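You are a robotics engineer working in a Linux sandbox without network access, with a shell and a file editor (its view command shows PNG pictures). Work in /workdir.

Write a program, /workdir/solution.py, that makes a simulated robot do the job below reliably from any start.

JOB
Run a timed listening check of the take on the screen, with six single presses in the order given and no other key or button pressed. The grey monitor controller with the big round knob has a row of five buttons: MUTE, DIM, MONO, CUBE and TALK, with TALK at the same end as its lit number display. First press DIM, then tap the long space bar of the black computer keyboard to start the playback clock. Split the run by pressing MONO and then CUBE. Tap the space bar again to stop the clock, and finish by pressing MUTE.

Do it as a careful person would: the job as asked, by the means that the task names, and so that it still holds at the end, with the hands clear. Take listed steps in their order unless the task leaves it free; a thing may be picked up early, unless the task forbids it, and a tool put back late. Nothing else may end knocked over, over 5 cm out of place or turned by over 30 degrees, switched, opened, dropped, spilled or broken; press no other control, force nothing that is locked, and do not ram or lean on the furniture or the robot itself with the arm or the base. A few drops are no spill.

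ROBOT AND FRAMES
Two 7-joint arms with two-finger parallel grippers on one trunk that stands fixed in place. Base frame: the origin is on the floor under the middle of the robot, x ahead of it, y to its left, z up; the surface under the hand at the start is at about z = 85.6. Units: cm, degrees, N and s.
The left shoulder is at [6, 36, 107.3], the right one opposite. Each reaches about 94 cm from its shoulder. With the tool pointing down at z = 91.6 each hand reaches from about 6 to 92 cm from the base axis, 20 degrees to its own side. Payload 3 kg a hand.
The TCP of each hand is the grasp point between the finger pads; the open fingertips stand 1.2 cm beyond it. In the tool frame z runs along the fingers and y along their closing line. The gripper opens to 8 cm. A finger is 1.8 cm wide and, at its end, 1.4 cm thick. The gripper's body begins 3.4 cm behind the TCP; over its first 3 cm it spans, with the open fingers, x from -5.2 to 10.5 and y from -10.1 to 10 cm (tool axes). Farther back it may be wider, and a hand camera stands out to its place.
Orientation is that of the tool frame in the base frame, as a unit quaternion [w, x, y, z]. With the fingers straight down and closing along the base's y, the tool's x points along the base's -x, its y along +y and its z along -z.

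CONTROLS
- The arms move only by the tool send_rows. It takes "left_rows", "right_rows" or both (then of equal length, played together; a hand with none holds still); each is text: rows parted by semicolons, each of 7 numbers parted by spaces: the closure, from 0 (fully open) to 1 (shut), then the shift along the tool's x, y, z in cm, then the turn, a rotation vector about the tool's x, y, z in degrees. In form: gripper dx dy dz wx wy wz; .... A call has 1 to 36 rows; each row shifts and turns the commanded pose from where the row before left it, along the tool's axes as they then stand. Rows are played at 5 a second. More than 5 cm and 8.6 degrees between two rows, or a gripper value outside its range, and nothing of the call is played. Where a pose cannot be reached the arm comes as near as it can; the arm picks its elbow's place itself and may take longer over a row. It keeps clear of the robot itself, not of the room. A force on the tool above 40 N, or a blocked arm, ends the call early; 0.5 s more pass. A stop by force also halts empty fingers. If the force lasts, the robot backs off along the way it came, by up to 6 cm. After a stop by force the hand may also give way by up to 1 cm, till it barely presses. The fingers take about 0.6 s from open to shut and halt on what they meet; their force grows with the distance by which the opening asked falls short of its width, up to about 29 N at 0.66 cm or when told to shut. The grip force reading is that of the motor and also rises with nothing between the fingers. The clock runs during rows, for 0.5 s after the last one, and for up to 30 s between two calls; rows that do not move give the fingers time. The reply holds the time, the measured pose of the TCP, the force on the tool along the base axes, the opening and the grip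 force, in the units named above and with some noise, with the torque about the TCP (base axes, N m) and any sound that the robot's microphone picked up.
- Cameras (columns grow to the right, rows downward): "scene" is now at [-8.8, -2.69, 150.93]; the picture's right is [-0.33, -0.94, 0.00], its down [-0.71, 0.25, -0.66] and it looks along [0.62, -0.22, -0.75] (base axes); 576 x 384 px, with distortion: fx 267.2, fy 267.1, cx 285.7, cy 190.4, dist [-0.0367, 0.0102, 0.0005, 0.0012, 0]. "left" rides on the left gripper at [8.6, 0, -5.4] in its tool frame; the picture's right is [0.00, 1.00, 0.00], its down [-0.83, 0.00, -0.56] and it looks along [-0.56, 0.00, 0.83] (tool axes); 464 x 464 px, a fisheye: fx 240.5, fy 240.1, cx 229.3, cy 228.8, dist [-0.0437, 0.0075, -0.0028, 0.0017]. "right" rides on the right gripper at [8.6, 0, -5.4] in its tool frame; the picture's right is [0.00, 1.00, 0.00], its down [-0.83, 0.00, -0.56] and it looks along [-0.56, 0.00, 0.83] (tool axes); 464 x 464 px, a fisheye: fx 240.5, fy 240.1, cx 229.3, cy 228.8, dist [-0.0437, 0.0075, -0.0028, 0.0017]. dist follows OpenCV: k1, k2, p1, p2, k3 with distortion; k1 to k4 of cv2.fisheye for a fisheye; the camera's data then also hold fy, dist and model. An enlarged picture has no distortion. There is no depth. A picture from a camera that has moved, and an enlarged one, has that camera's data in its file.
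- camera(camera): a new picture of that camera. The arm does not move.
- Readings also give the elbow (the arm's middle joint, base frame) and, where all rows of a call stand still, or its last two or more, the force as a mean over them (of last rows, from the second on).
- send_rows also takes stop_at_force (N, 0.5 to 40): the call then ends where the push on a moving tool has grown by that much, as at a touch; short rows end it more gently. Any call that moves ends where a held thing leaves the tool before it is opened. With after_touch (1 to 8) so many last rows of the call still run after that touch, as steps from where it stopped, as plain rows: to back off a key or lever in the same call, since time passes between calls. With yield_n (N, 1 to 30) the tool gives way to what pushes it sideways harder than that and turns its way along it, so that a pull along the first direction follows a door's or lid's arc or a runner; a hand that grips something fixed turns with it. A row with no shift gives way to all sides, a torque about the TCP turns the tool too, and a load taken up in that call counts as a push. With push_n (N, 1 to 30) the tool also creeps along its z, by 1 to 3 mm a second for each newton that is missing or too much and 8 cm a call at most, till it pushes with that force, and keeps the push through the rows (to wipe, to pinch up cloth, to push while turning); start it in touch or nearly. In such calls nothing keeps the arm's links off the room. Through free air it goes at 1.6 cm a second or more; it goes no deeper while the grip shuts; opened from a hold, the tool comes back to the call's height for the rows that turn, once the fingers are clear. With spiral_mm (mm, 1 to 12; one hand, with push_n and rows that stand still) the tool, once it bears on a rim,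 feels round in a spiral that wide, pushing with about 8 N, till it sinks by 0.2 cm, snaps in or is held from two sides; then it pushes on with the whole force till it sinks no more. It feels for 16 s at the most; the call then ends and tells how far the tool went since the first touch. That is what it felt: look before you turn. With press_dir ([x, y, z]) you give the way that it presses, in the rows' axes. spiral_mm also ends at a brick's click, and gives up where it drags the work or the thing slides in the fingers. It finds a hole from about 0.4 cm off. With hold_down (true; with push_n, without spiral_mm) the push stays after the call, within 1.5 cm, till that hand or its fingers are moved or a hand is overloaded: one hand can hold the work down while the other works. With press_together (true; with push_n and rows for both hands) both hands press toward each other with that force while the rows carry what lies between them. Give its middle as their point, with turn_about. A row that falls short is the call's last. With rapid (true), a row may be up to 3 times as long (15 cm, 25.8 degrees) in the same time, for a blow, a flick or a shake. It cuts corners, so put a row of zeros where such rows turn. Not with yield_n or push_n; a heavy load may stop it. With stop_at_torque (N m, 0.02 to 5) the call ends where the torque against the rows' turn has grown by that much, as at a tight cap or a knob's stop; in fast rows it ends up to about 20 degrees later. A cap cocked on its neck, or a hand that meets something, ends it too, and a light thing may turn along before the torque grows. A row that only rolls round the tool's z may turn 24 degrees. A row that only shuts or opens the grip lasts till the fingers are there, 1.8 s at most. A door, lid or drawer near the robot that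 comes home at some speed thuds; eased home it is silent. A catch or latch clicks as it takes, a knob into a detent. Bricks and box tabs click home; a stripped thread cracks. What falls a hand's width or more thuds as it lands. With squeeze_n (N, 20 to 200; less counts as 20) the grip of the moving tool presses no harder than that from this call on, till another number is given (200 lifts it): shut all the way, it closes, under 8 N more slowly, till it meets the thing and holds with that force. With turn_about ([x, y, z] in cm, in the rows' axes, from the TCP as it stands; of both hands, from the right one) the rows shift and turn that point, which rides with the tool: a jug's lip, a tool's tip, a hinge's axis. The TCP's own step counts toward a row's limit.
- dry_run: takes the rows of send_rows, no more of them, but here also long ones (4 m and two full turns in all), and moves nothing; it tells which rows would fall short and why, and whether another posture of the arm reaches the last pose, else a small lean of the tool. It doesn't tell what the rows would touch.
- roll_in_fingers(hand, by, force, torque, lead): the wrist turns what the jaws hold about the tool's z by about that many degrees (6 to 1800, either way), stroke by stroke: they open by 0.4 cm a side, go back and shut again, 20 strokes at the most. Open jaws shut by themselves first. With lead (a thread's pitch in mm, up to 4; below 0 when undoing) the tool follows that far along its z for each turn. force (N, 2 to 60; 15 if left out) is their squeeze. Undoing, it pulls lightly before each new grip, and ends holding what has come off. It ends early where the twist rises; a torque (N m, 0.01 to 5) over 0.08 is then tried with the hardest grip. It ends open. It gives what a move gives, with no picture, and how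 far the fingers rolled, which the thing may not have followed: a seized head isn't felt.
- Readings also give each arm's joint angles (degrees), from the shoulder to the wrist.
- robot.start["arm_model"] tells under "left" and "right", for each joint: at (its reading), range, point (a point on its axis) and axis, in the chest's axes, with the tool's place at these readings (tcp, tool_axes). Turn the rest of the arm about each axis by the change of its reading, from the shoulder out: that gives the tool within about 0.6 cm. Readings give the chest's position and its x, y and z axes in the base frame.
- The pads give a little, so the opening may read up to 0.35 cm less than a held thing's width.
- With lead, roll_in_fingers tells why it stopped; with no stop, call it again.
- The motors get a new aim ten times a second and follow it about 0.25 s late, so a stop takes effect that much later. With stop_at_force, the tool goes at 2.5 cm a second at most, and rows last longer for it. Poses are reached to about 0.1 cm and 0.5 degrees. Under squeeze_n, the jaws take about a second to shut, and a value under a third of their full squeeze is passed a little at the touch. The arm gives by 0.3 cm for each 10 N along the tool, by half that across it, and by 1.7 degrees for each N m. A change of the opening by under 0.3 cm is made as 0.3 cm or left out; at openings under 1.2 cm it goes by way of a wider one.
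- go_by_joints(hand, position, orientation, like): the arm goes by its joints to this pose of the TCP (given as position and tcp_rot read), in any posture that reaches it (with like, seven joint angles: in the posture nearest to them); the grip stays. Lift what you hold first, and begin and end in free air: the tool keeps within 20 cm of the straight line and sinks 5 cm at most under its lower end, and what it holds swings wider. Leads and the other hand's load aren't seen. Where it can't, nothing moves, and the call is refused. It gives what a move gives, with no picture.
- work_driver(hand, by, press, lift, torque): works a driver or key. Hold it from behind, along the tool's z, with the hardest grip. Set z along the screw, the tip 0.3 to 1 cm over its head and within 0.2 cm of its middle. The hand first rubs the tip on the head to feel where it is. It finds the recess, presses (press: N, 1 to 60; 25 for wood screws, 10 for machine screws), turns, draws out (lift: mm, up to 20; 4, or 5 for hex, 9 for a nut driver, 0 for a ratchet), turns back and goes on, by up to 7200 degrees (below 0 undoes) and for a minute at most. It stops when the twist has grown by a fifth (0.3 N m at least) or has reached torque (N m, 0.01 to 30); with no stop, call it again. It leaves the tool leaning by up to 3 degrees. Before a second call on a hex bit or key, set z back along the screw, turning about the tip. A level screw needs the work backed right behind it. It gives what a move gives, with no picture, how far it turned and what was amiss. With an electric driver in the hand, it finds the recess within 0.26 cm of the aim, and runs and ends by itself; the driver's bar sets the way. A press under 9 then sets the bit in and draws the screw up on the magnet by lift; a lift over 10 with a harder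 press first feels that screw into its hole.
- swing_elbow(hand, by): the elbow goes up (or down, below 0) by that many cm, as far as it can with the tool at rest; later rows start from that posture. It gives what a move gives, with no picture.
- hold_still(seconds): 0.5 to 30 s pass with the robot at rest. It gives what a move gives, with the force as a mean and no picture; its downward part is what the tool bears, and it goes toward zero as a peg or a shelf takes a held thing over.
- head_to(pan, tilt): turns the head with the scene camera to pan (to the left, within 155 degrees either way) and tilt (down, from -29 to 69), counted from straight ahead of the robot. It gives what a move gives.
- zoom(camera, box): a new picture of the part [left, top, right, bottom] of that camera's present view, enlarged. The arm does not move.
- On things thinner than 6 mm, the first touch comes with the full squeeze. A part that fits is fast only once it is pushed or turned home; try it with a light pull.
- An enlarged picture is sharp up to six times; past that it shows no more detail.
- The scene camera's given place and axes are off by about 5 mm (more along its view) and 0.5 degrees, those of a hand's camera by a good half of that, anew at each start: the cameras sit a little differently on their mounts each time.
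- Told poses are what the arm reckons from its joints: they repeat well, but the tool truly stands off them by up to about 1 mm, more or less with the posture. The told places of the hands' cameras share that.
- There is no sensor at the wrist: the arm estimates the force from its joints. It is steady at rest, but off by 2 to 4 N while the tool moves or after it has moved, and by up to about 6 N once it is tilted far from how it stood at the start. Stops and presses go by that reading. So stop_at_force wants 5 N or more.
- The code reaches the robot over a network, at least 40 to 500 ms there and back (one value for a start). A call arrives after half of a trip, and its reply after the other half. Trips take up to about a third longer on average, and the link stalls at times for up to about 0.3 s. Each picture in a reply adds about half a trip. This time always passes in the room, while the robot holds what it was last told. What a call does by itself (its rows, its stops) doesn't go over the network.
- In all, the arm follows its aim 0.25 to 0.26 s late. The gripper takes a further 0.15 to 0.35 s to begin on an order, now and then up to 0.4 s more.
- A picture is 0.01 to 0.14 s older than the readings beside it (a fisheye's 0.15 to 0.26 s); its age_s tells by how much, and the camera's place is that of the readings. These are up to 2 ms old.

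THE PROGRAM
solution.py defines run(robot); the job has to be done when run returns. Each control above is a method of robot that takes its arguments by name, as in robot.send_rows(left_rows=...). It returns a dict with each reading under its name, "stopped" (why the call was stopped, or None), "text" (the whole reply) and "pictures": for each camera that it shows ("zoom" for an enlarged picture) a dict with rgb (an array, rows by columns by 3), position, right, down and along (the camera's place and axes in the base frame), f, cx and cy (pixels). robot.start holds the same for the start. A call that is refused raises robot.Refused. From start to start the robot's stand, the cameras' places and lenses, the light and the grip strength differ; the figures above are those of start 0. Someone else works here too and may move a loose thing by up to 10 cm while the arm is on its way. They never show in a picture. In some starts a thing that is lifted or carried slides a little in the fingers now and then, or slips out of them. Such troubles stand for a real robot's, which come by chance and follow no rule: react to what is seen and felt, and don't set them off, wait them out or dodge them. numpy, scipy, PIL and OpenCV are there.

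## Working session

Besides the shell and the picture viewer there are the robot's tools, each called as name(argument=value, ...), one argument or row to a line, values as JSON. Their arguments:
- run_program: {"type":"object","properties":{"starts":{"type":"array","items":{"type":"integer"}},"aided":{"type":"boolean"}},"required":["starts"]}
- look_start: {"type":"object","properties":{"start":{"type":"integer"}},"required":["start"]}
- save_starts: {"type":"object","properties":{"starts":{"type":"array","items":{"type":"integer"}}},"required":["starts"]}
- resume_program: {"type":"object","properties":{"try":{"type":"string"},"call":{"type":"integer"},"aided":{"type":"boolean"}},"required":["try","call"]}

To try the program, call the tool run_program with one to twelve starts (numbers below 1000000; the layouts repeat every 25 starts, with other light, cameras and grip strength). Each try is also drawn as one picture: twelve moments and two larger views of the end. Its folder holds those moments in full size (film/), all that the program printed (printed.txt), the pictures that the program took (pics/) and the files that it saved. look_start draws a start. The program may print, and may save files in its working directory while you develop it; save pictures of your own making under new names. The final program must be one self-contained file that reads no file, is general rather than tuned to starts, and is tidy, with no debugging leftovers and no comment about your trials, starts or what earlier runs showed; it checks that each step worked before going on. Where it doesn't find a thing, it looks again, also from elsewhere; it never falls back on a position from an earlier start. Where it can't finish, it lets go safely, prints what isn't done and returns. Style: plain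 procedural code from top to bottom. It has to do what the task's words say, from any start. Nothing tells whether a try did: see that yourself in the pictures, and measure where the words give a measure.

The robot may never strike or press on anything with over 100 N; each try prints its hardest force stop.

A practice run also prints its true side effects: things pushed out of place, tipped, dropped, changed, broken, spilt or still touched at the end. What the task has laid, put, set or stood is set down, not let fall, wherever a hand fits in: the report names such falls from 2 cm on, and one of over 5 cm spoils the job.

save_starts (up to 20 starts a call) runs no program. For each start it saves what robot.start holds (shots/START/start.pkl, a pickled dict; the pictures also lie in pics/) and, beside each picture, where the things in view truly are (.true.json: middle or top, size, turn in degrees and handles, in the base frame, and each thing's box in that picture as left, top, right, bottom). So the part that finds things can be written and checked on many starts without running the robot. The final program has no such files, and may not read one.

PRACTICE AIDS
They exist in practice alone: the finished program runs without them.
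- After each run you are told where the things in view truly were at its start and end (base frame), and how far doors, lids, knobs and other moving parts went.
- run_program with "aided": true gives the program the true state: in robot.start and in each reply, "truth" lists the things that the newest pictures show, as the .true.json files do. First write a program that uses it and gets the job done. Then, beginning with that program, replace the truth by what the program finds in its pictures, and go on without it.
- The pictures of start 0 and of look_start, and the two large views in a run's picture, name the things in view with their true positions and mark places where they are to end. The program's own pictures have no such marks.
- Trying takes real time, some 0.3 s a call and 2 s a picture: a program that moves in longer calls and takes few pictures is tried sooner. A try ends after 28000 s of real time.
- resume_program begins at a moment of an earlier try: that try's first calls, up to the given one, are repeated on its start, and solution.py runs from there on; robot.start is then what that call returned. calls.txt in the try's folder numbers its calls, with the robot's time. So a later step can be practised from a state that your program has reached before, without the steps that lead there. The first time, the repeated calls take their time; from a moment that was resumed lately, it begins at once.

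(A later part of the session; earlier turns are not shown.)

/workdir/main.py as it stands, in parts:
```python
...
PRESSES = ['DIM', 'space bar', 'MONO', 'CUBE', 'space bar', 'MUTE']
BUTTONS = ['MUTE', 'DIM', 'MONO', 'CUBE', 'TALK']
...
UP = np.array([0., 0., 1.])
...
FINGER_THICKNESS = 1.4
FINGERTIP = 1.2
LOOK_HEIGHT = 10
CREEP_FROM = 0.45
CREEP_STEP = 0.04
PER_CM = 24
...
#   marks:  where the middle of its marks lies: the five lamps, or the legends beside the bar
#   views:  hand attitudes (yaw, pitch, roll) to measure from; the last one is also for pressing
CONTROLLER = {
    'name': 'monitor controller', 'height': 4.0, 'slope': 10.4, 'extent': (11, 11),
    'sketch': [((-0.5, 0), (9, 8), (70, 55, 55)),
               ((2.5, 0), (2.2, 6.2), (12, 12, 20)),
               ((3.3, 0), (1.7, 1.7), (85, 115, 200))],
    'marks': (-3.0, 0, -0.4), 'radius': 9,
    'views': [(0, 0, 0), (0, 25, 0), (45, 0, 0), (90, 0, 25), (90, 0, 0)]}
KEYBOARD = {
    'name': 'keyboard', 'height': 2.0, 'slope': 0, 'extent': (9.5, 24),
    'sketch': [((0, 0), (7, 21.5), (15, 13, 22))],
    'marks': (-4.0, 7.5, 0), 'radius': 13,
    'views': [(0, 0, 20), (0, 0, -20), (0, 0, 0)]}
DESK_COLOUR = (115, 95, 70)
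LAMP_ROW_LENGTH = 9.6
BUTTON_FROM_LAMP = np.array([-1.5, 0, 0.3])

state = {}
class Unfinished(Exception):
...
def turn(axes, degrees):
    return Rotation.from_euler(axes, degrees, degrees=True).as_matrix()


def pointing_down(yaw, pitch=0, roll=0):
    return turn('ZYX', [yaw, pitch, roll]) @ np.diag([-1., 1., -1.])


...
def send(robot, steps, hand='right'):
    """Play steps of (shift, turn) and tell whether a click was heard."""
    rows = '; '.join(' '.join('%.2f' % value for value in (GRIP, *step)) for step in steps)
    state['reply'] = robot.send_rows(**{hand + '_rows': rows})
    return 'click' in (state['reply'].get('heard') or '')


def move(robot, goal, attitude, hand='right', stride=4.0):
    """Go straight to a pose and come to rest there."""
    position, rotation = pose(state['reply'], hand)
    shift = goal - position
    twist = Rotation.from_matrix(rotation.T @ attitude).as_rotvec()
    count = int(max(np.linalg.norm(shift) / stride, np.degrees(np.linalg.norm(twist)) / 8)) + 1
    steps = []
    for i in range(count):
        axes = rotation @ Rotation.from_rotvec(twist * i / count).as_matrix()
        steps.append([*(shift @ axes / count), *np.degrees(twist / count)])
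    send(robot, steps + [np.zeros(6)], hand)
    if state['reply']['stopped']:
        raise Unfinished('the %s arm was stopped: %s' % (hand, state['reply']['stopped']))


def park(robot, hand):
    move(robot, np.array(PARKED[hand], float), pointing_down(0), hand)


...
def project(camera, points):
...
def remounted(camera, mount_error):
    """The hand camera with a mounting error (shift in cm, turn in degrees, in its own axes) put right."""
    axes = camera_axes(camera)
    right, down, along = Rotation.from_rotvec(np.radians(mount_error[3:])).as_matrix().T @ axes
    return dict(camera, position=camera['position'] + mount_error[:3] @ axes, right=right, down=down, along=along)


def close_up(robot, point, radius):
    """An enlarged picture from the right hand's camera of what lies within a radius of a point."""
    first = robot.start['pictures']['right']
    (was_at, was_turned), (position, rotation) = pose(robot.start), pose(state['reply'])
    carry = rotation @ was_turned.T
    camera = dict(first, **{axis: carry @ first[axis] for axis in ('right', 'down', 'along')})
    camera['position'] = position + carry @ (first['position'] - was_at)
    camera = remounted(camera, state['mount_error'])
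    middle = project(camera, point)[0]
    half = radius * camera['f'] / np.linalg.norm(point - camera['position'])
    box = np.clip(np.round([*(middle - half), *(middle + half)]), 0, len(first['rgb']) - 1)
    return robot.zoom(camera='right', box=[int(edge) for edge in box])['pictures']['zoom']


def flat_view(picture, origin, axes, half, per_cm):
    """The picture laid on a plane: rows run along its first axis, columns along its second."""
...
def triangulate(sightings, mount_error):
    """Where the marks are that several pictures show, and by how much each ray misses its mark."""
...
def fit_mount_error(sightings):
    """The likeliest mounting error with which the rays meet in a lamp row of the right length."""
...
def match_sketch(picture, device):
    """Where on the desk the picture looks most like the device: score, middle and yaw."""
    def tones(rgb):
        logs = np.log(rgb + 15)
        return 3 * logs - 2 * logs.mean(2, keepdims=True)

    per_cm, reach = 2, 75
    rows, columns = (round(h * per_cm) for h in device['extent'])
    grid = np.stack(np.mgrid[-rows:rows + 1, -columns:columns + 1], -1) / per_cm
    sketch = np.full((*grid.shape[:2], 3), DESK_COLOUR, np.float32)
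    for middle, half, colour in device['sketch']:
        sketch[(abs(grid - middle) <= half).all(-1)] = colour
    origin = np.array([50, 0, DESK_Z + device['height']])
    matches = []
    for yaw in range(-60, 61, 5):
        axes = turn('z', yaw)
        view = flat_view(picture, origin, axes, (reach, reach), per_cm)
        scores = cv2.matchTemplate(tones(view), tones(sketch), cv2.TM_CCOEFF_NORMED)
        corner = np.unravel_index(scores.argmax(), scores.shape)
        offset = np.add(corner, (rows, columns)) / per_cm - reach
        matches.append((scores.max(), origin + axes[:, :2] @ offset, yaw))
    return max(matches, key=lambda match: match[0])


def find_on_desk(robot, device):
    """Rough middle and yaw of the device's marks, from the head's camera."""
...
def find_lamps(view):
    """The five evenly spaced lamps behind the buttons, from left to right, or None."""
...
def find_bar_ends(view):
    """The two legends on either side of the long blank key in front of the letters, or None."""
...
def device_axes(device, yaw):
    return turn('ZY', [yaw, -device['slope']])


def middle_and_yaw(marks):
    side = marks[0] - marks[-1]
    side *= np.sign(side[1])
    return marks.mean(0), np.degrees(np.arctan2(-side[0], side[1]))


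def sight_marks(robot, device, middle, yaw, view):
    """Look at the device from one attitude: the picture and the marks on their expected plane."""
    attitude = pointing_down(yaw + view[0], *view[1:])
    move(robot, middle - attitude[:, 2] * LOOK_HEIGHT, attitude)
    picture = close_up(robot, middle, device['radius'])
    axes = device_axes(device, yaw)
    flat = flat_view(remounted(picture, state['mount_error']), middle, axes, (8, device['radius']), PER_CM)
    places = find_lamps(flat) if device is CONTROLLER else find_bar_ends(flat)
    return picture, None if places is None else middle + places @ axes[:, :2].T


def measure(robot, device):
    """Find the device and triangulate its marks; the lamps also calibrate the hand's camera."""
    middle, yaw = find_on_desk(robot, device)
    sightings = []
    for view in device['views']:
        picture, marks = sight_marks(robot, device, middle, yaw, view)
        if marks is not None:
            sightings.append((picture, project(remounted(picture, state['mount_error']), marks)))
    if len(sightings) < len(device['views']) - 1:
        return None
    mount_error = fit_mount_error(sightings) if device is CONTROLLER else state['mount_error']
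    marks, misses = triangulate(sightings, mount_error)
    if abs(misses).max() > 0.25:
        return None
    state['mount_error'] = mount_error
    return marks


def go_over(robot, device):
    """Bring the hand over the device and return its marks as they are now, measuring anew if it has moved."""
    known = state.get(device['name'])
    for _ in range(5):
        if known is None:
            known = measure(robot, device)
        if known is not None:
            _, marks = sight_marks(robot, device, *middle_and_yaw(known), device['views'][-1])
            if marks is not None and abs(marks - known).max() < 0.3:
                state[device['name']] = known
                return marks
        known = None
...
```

```bash
cd /workdir && python - <<'E'
s=open('main.py').read()
def sub(a,b):
    global s
    assert s.count(a)==1,a
    s=s.replace(a,b)
sub("LOOK_HEIGHT = 10\nCREEP_FROM = 0.45\n","LOOK_HEIGHT = 12\nHOVER = 2.5\nCREEP_FROM = 0.3\nCREEP_TO = 0.55\n")
sub("'marks': (-3.0, 0, -0.4), 'radius': 9,\n    'views': [(0, 0, 0), (0, 25, 0), (45, 0, 0), (90, 0, 25), (90, 0, 0)]}",
    "'marks': (-3.3, 0, 0), 'radius': 8.5,\n    'views': [(0, 0), (0, 25), (0, -25), (90, 25), (90, 0)]}")
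sub("'marks': (-4.0, 7.5, 0), 'radius': 13,\n    'views': [(0, 0, 20), (0, 0, -20), (0, 0, 0)]}",
    "'marks': (-4.0, 7.5, 0), 'radius': 10,\n    'views': [(0, 18), (0, -18), (0, 0)]}")
sub("(yaw, pitch, roll) to measure","(yaw, lean) to measure")
sub("BUTTON_FROM_LAMP = np.array([-1.5, 0, 0.3])","BUTTON_FROM_LAMP = (-1.5, 0, 0.04)")
sub("def pointing_down(yaw, pitch=0, roll=0):\n    return turn('ZYX', [yaw, pitch, roll])","def pointing_down(yaw, lean=0):\n    return turn('ZX', [yaw, lean])")
sub("""    send(robot, steps + [np.zeros(6)], hand)
    if state['reply']['stopped']:
        raise Unfinished('the %s arm was stopped: %s' % (hand, state['reply']['stopped']))
""","""    clicked = send(robot, steps + [np.zeros(6)], hand)
    if state['reply']['stopped']:
        raise Unfinished('the %s arm was stopped: %s' % (hand, state['reply']['stopped']))
    return clicked
""")
sub("half = radius * camera['f'] / np.linalg.norm(point - camera['position'])","half = camera['f'] * np.arctan2(radius, np.linalg.norm(point - camera['position']))")
sub("""    matches = []
    for yaw in range(-60, 61, 5):
        axes = turn('z', yaw)
        view = flat_view(picture, origin, axes, (reach, reach), per_cm)
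        scores = cv2.matchTemplate(tones(view), tones(sketch), cv2.TM_CCOEFF_NORMED)
""","""    desk = tones(flat_view(picture, origin, np.eye(3), (reach, reach), per_cm))
    matches = []
    for yaw in range(-60, 61, 5):
        spin = cv2.getRotationMatrix2D((reach * per_cm, reach * per_cm), -yaw, 1)
        view = cv2.warpAffine(desk, spin, desk.shape[:2], borderMode=cv2.BORDER_REPLICATE)
        scores = cv2.matchTemplate(view, tones(sketch), cv2.TM_CCOEFF_NORMED)
""")
sub("origin + axes[:, :2] @ offset, yaw))","origin + turn('z', yaw)[:, :2] @ offset, yaw))")
i=s.index('def sight_marks')
s=s[:i]+'''def sight_marks(robot, device, middle, yaw, view):
    """Look at the device from one attitude: the picture, and the marks on their expected plane or None."""
    axes = device_axes(device, yaw)
    target = middle + 2 * axes[:, 0]
    attitude = pointing_down(yaw + view[0], view[1])
    move(robot, target - LOOK_HEIGHT * attitude[:, 2], attitude)
    picture = close_up(robot, target, device['radius'])
    flat = flat_view(remounted(picture, state['mount_error']), middle, axes, (6, device['radius'] + 3), PER_CM)
    places = find_lamps(flat) if device is CONTROLLER else find_bar_ends(flat)
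    return picture, None if places is None else middle + places @ axes[:, :2].T


def display_side(pictures, lamps):
    """Above zero if the lit blue-green digits are behind the first lamp, below zero if behind the last."""
    axes = device_axes(CONTROLLER, middle_and_yaw(lamps)[1])
    leads = []
    for picture in pictures:
        first, last = (flat_view(remounted(picture, state['mount_error']), lamp + DISPLAY_BEHIND_LAMP * axes[:, 0],
                                 axes, (0.8, 0.9), PER_CM) for lamp in lamps[[0, -1]])
        leads.append(np.percentile(first[..., 1] - first[..., 0], 95) - np.percentile(last[..., 1] - last[..., 0], 95))
    return np.median(leads)


def measure(robot, device):
    """Find the device and triangulate its marks, or None. The lamps also calibrate the hand's camera."""
    middle, yaw = find_on_desk(robot, device)
    sightings = []
    for view in device['views']:
        picture, marks = sight_marks(robot, device, middle, yaw, view)
        if marks is not None:
            sightings.append((picture, project(remounted(picture, state['mount_error']), marks)))
    if len(sightings) < len(device['views']) - 1:
        return None
    mount_error = fit_mount_error(sightings) if device is CONTROLLER else state['mount_error']
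    marks, misses = triangulate(sightings, mount_error)
    if abs(misses).max() > 0.2:
        return None
    if device is CONTROLLER:
        state['mount_error'] = mount_error
        side = display_side([picture for picture, _ in sightings], marks)
        if abs(side) < 6:
            return None
        state['buttons'] = BUTTONS if side < 0 else BUTTONS[::-1]
    return marks


def go_over(robot, device):
    """Bring the hand over the device and return its marks as they are now, measuring anew if it has moved."""
    known = state.get(device['name'])
    for _ in range(5):
        if known is None:
            known = measure(robot, device)
        if known is not None:
            _, marks = sight_marks(robot, device, *middle_and_yaw(known), device['views'][-1])
            if marks is not None and abs(marks - known).max() < 0.3:
                state[device['name']] = known
                return marks
        known = None
    raise Unfinished('the %s could not be measured' % device['name'])


# ---------------------------------------------------------------- reading lamps and screen

def lamp_is_lit(robot, lamp):
    """A lit lamp has a halo: the panel is brighter right beside it than a little farther off."""
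    picture = remounted(close_up(robot, lamp, 0.6), state['mount_error'])
    view = flat_view(picture, lamp, np.eye(3), (0.7, 0.7), 100)
    red, green = view[..., 0], cv2.GaussianBlur(view[..., 1], (0, 0), 1.5)
    middle = np.unravel_index(cv2.GaussianBlur(green[45:-45, 45:-45], (0, 0), 6).argmax(), green[45:-45, 45:-45].shape)
    middle = tuple(np.add(middle, 45))
    _, blobs = cv2.connectedComponents((green > 0.6 * np.median(green) + 0.4 * green[middle]).astype(np.uint8))
    distance = cv2.distanceTransform((blobs != blobs[middle]).astype(np.uint8), cv2.DIST_L2, 3)
    near, far = red[(distance > 2) & (distance < 6)], red[(distance > 15) & (distance < 22)]
    return far.size > 0 and np.median(near) > 1.12 * np.median(far)


def find_screen(robot):
    """A head pose that shows the whole blue screen, and the picture of its status lines."""
    for pan, tilt in [(-10, 10), (20, 10), (-40, 10), (-10, -10), (-10, 25)]:
        robot.head_to(pan=pan, tilt=tilt)
        rgb = robot.camera(camera='scene')['pictures']['scene']['rgb']
        blue = (rgb[..., 2] > 60) & (rgb[..., 2] > 1.8 * rgb[..., :2].max(2))
        blue = cv2.morphologyEx(blue.astype(np.uint8), cv2.MORPH_CLOSE, np.ones((7, 7), np.uint8))
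        for x, y, w, h, area in cv2.connectedComponentsWithStats(blue)[2][1:]:
            if area > 4000 and x > 0 and y > 0 and x + w < rgb.shape[1] and y + h < rgb.shape[0]:
                return pan, tilt, rgb[y + h // 12:y + h // 3, x + w // 6:x + w - w // 20, 0]
    raise Unfinished('the screen was not found')


def clock_runs(robot):
    """Whether the status lines differ from those that the screen showed before the first tap."""
    if 'screen' not in state:
        state['screen'] = find_screen(robot)
    pan, tilt, at_rest = state['screen']
    robot.head_to(pan=pan, tilt=tilt)
    red = robot.camera(camera='scene')['pictures']['scene']['rgb'][..., 0]
    return cv2.matchTemplate(red, at_rest, cv2.TM_CCOEFF_NORMED).max() < 0.72


# ---------------------------------------------------------------- pressing

def hover_over(robot, name):
    """Hold the hand just over a key. Returns the pose at which it would touch, and the key's lamp."""
    if name in BUTTONS:
        # The hand stands across the row, so that the outer edge of one finger meets the button.
        lamps = go_over(robot, CONTROLLER)
        lamp, yaw = lamps[state['buttons'].index(name)], middle_and_yaw(lamps)[1]
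        attitude = pointing_down(yaw + CONTROLLER['views'][-1][0])
        edge = (0, -state['reply']['right_grip_width'] / 2 - FINGER_THICKNESS, FINGERTIP)
        touch = lamp + turn('z', yaw) @ BUTTON_FROM_LAMP - attitude @ edge
    else:
        # Both fingertips meet the bar, a little in front of its middle to keep off the letters.
        middle, yaw = middle_and_yaw(go_over(robot, KEYBOARD))
        lamp, attitude = None, pointing_down(yaw)
        touch = middle + turn('z', yaw) @ (-0.45, 0, FINGERTIP)
    move(robot, touch + HOVER * UP, attitude)
    return touch, attitude, lamp


def stroke(robot, touch, attitude):
    """Sink in small steps until the key clicks, then lift at once so that it acts only one time."""
    clicked = move(robot, touch + CREEP_FROM * UP, attitude, stride=0.6)
    free_force = state['reply']['right_wrist_force'][2]
    for _ in range(30):
        reply = state['reply']
        depth = touch[2] - reply['right_position'][2]
        if clicked or reply['stopped'] or depth > CREEP_TO or reply['right_wrist_force'][2] > free_force + 12:
            break
        clicked = send(robot, [(0, 0, CREEP_STEP, 0, 0, 0)])
    return move(robot, touch + HOVER * UP, attitude) or clicked


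def switched_on(robot, lamp):
    return clock_runs(robot) if lamp is None else lamp_is_lit(robot, lamp)


def press_once(robot, name):
    """Press a key and see that its lamp, or the screen, has changed. Only a key that never acted is tried again."""
    touch, attitude, lamp = hover_over(robot, name)
    before = switched_on(robot, lamp)
    for _ in range(3):
        clicked = stroke(robot, touch, attitude)
        if switched_on(robot, lamp) != before:
            return
        touch, attitude, lamp = hover_over(robot, name)
        if switched_on(robot, lamp) != before:
            return
        if clicked:
            raise Unfinished('%s clicked, but nothing was seen to change' % name)
    raise Unfinished('%s did not respond' % name)


def run(robot):
    state.clear()
    state.update(reply=robot.start, mount_error=np.zeros(6))
    done = 0
    try:
        park(robot, 'left')
        for name in PRESSES:
            press_once(robot, name)
            done += 1
        print('Pressed in order: %s.' % ', '.join(PRESSES))
    except (Unfinished, robot.Refused) as trouble:
        print('Stopped because %s. Not done: %s.' % (trouble, ', '.join(PRESSES[done:])))
    send(robot, [(0, 0, -3, 0, 0, 0)] * 5)
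'''
sub("BUTTON_FROM_LAMP = (-1.5, 0, 0.04)\n","BUTTON_FROM_LAMP = (-1.5, 0, 0.04)\nDISPLAY_BEHIND_LAMP = 4.7\n")
open('main.py','w').write(s)
E
cat > dev.py <<'E'

# ---- development only
import pickle, sys
LOG = []
plain_run = run
def run(robot):
    class P:
        def __getattr__(self, name):
            f = getattr(robot, name)
            if name not in ('zoom', 'camera', 'send_rows'):
                return f
            def g(**kw):
                r = f(**kw)
                fr = sys._getframe(1); names = []; loc = {}
                while fr:
                    names.append(fr.f_code.co_name)
                    for k in ('device', 'middle', 'yaw', 'view', 'lamp', 'touch', 'name'):
                        if k in fr.f_locals and fr.f_code.co_name not in ('close_up',):
                            loc.setdefault(k, fr.f_locals[k])
                    fr = fr.f_back
                if name == 'send_rows':
                    if r.get('heard') or r['stopped']:
                        print(loc.get('name'), r['time_s'], r.get('heard'), r['stopped'], (r['right_position'] - loc['touch']).round(2) if 'touch' in loc else '', end=' | ')
                    return r
                tag = names[1] if names[0] == 'close_up' else names[0]
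                if tag == 'sight_marks':
                    tag = 'kb' if loc['device'] is KEYBOARD else 'ctl'
                LOG.append(dict(loc, tag=tag, pic=list(r['pictures'].values())[0], err=state['mount_error'], t=r['time_s']))
                return r
            return g
    try:
        plain_run(P())
    finally:
        print({k: state[k].mean(0).round(2).tolist() for k in ('keyboard', 'monitor controller') if k in state})
        pickle.dump(dict(log=LOG, state={k: v for k, v in state.items() if k != 'reply'}), open('log.pkl', 'wb'))
E
cat > t8.py <<'E'
from main import *
import main, pickle, time
np.set_printoptions(suppress=True,linewidth=200)
s=pickle.load(open('shots/3/start.pkl','rb')); pic=s['pictures']['scene']
for a in (0,20,-35):
    R=turn('z',a); c=np.array([45,0,0.])
    p=dict(pic,position=c+R@(pic['position']-c),right=R@pic['right'],down=R@pic['down'],along=R@pic['along'])
    t=time.process_time(); m=match_sketch(p,CONTROLLER); k=match_sketch(p,KEYBOARD)
    print(a,m[0],c+R.T@(m[1]-c),m[2],k[0],c+R.T@(k[1]-c),k[2],time.process_time()-t)
class Rb:
    def __init__(s,p): s.p=p
    def head_to(s,**k): pass
    def camera(s,**k): return {'pictures':{'scene':s.p}}
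from PIL import Image
ims=[]
for n in range(2,14):
    d=pickle.load(open(f'runs/016_start{n}/log.pkl','rb'))
    p=[e for e in d['log'] if e['tag']=='room'][0]['pic']
    ims.append(cv2.resize(find_screen(Rb(p))[2],(400,80)))
Image.fromarray(np.vstack([np.hstack(ims[i:i+3]) for i in range(0,12,3)])).save('/tmp/a.png')
E
python t8.py; cat main.py dev.py > solution.py
```

```text
0 0.7301298 [41.55108583  4.7818249  89.6       ] 5 0.7769312 [ 57.  -30.5  87.6] 0 5.127192276000001
20 0.7404017 [41.1984631   5.28989928 89.6       ] 20 0.78586644 [ 57.1984631  -30.71010072  87.6       ] 20 5.114605909
-35 0.73242944 [41.40641063  4.70470086 89.6       ] -30 0.78495866 [ 57.09576022 -30.63211782  87.6       ] -35 4.819581271999999
```

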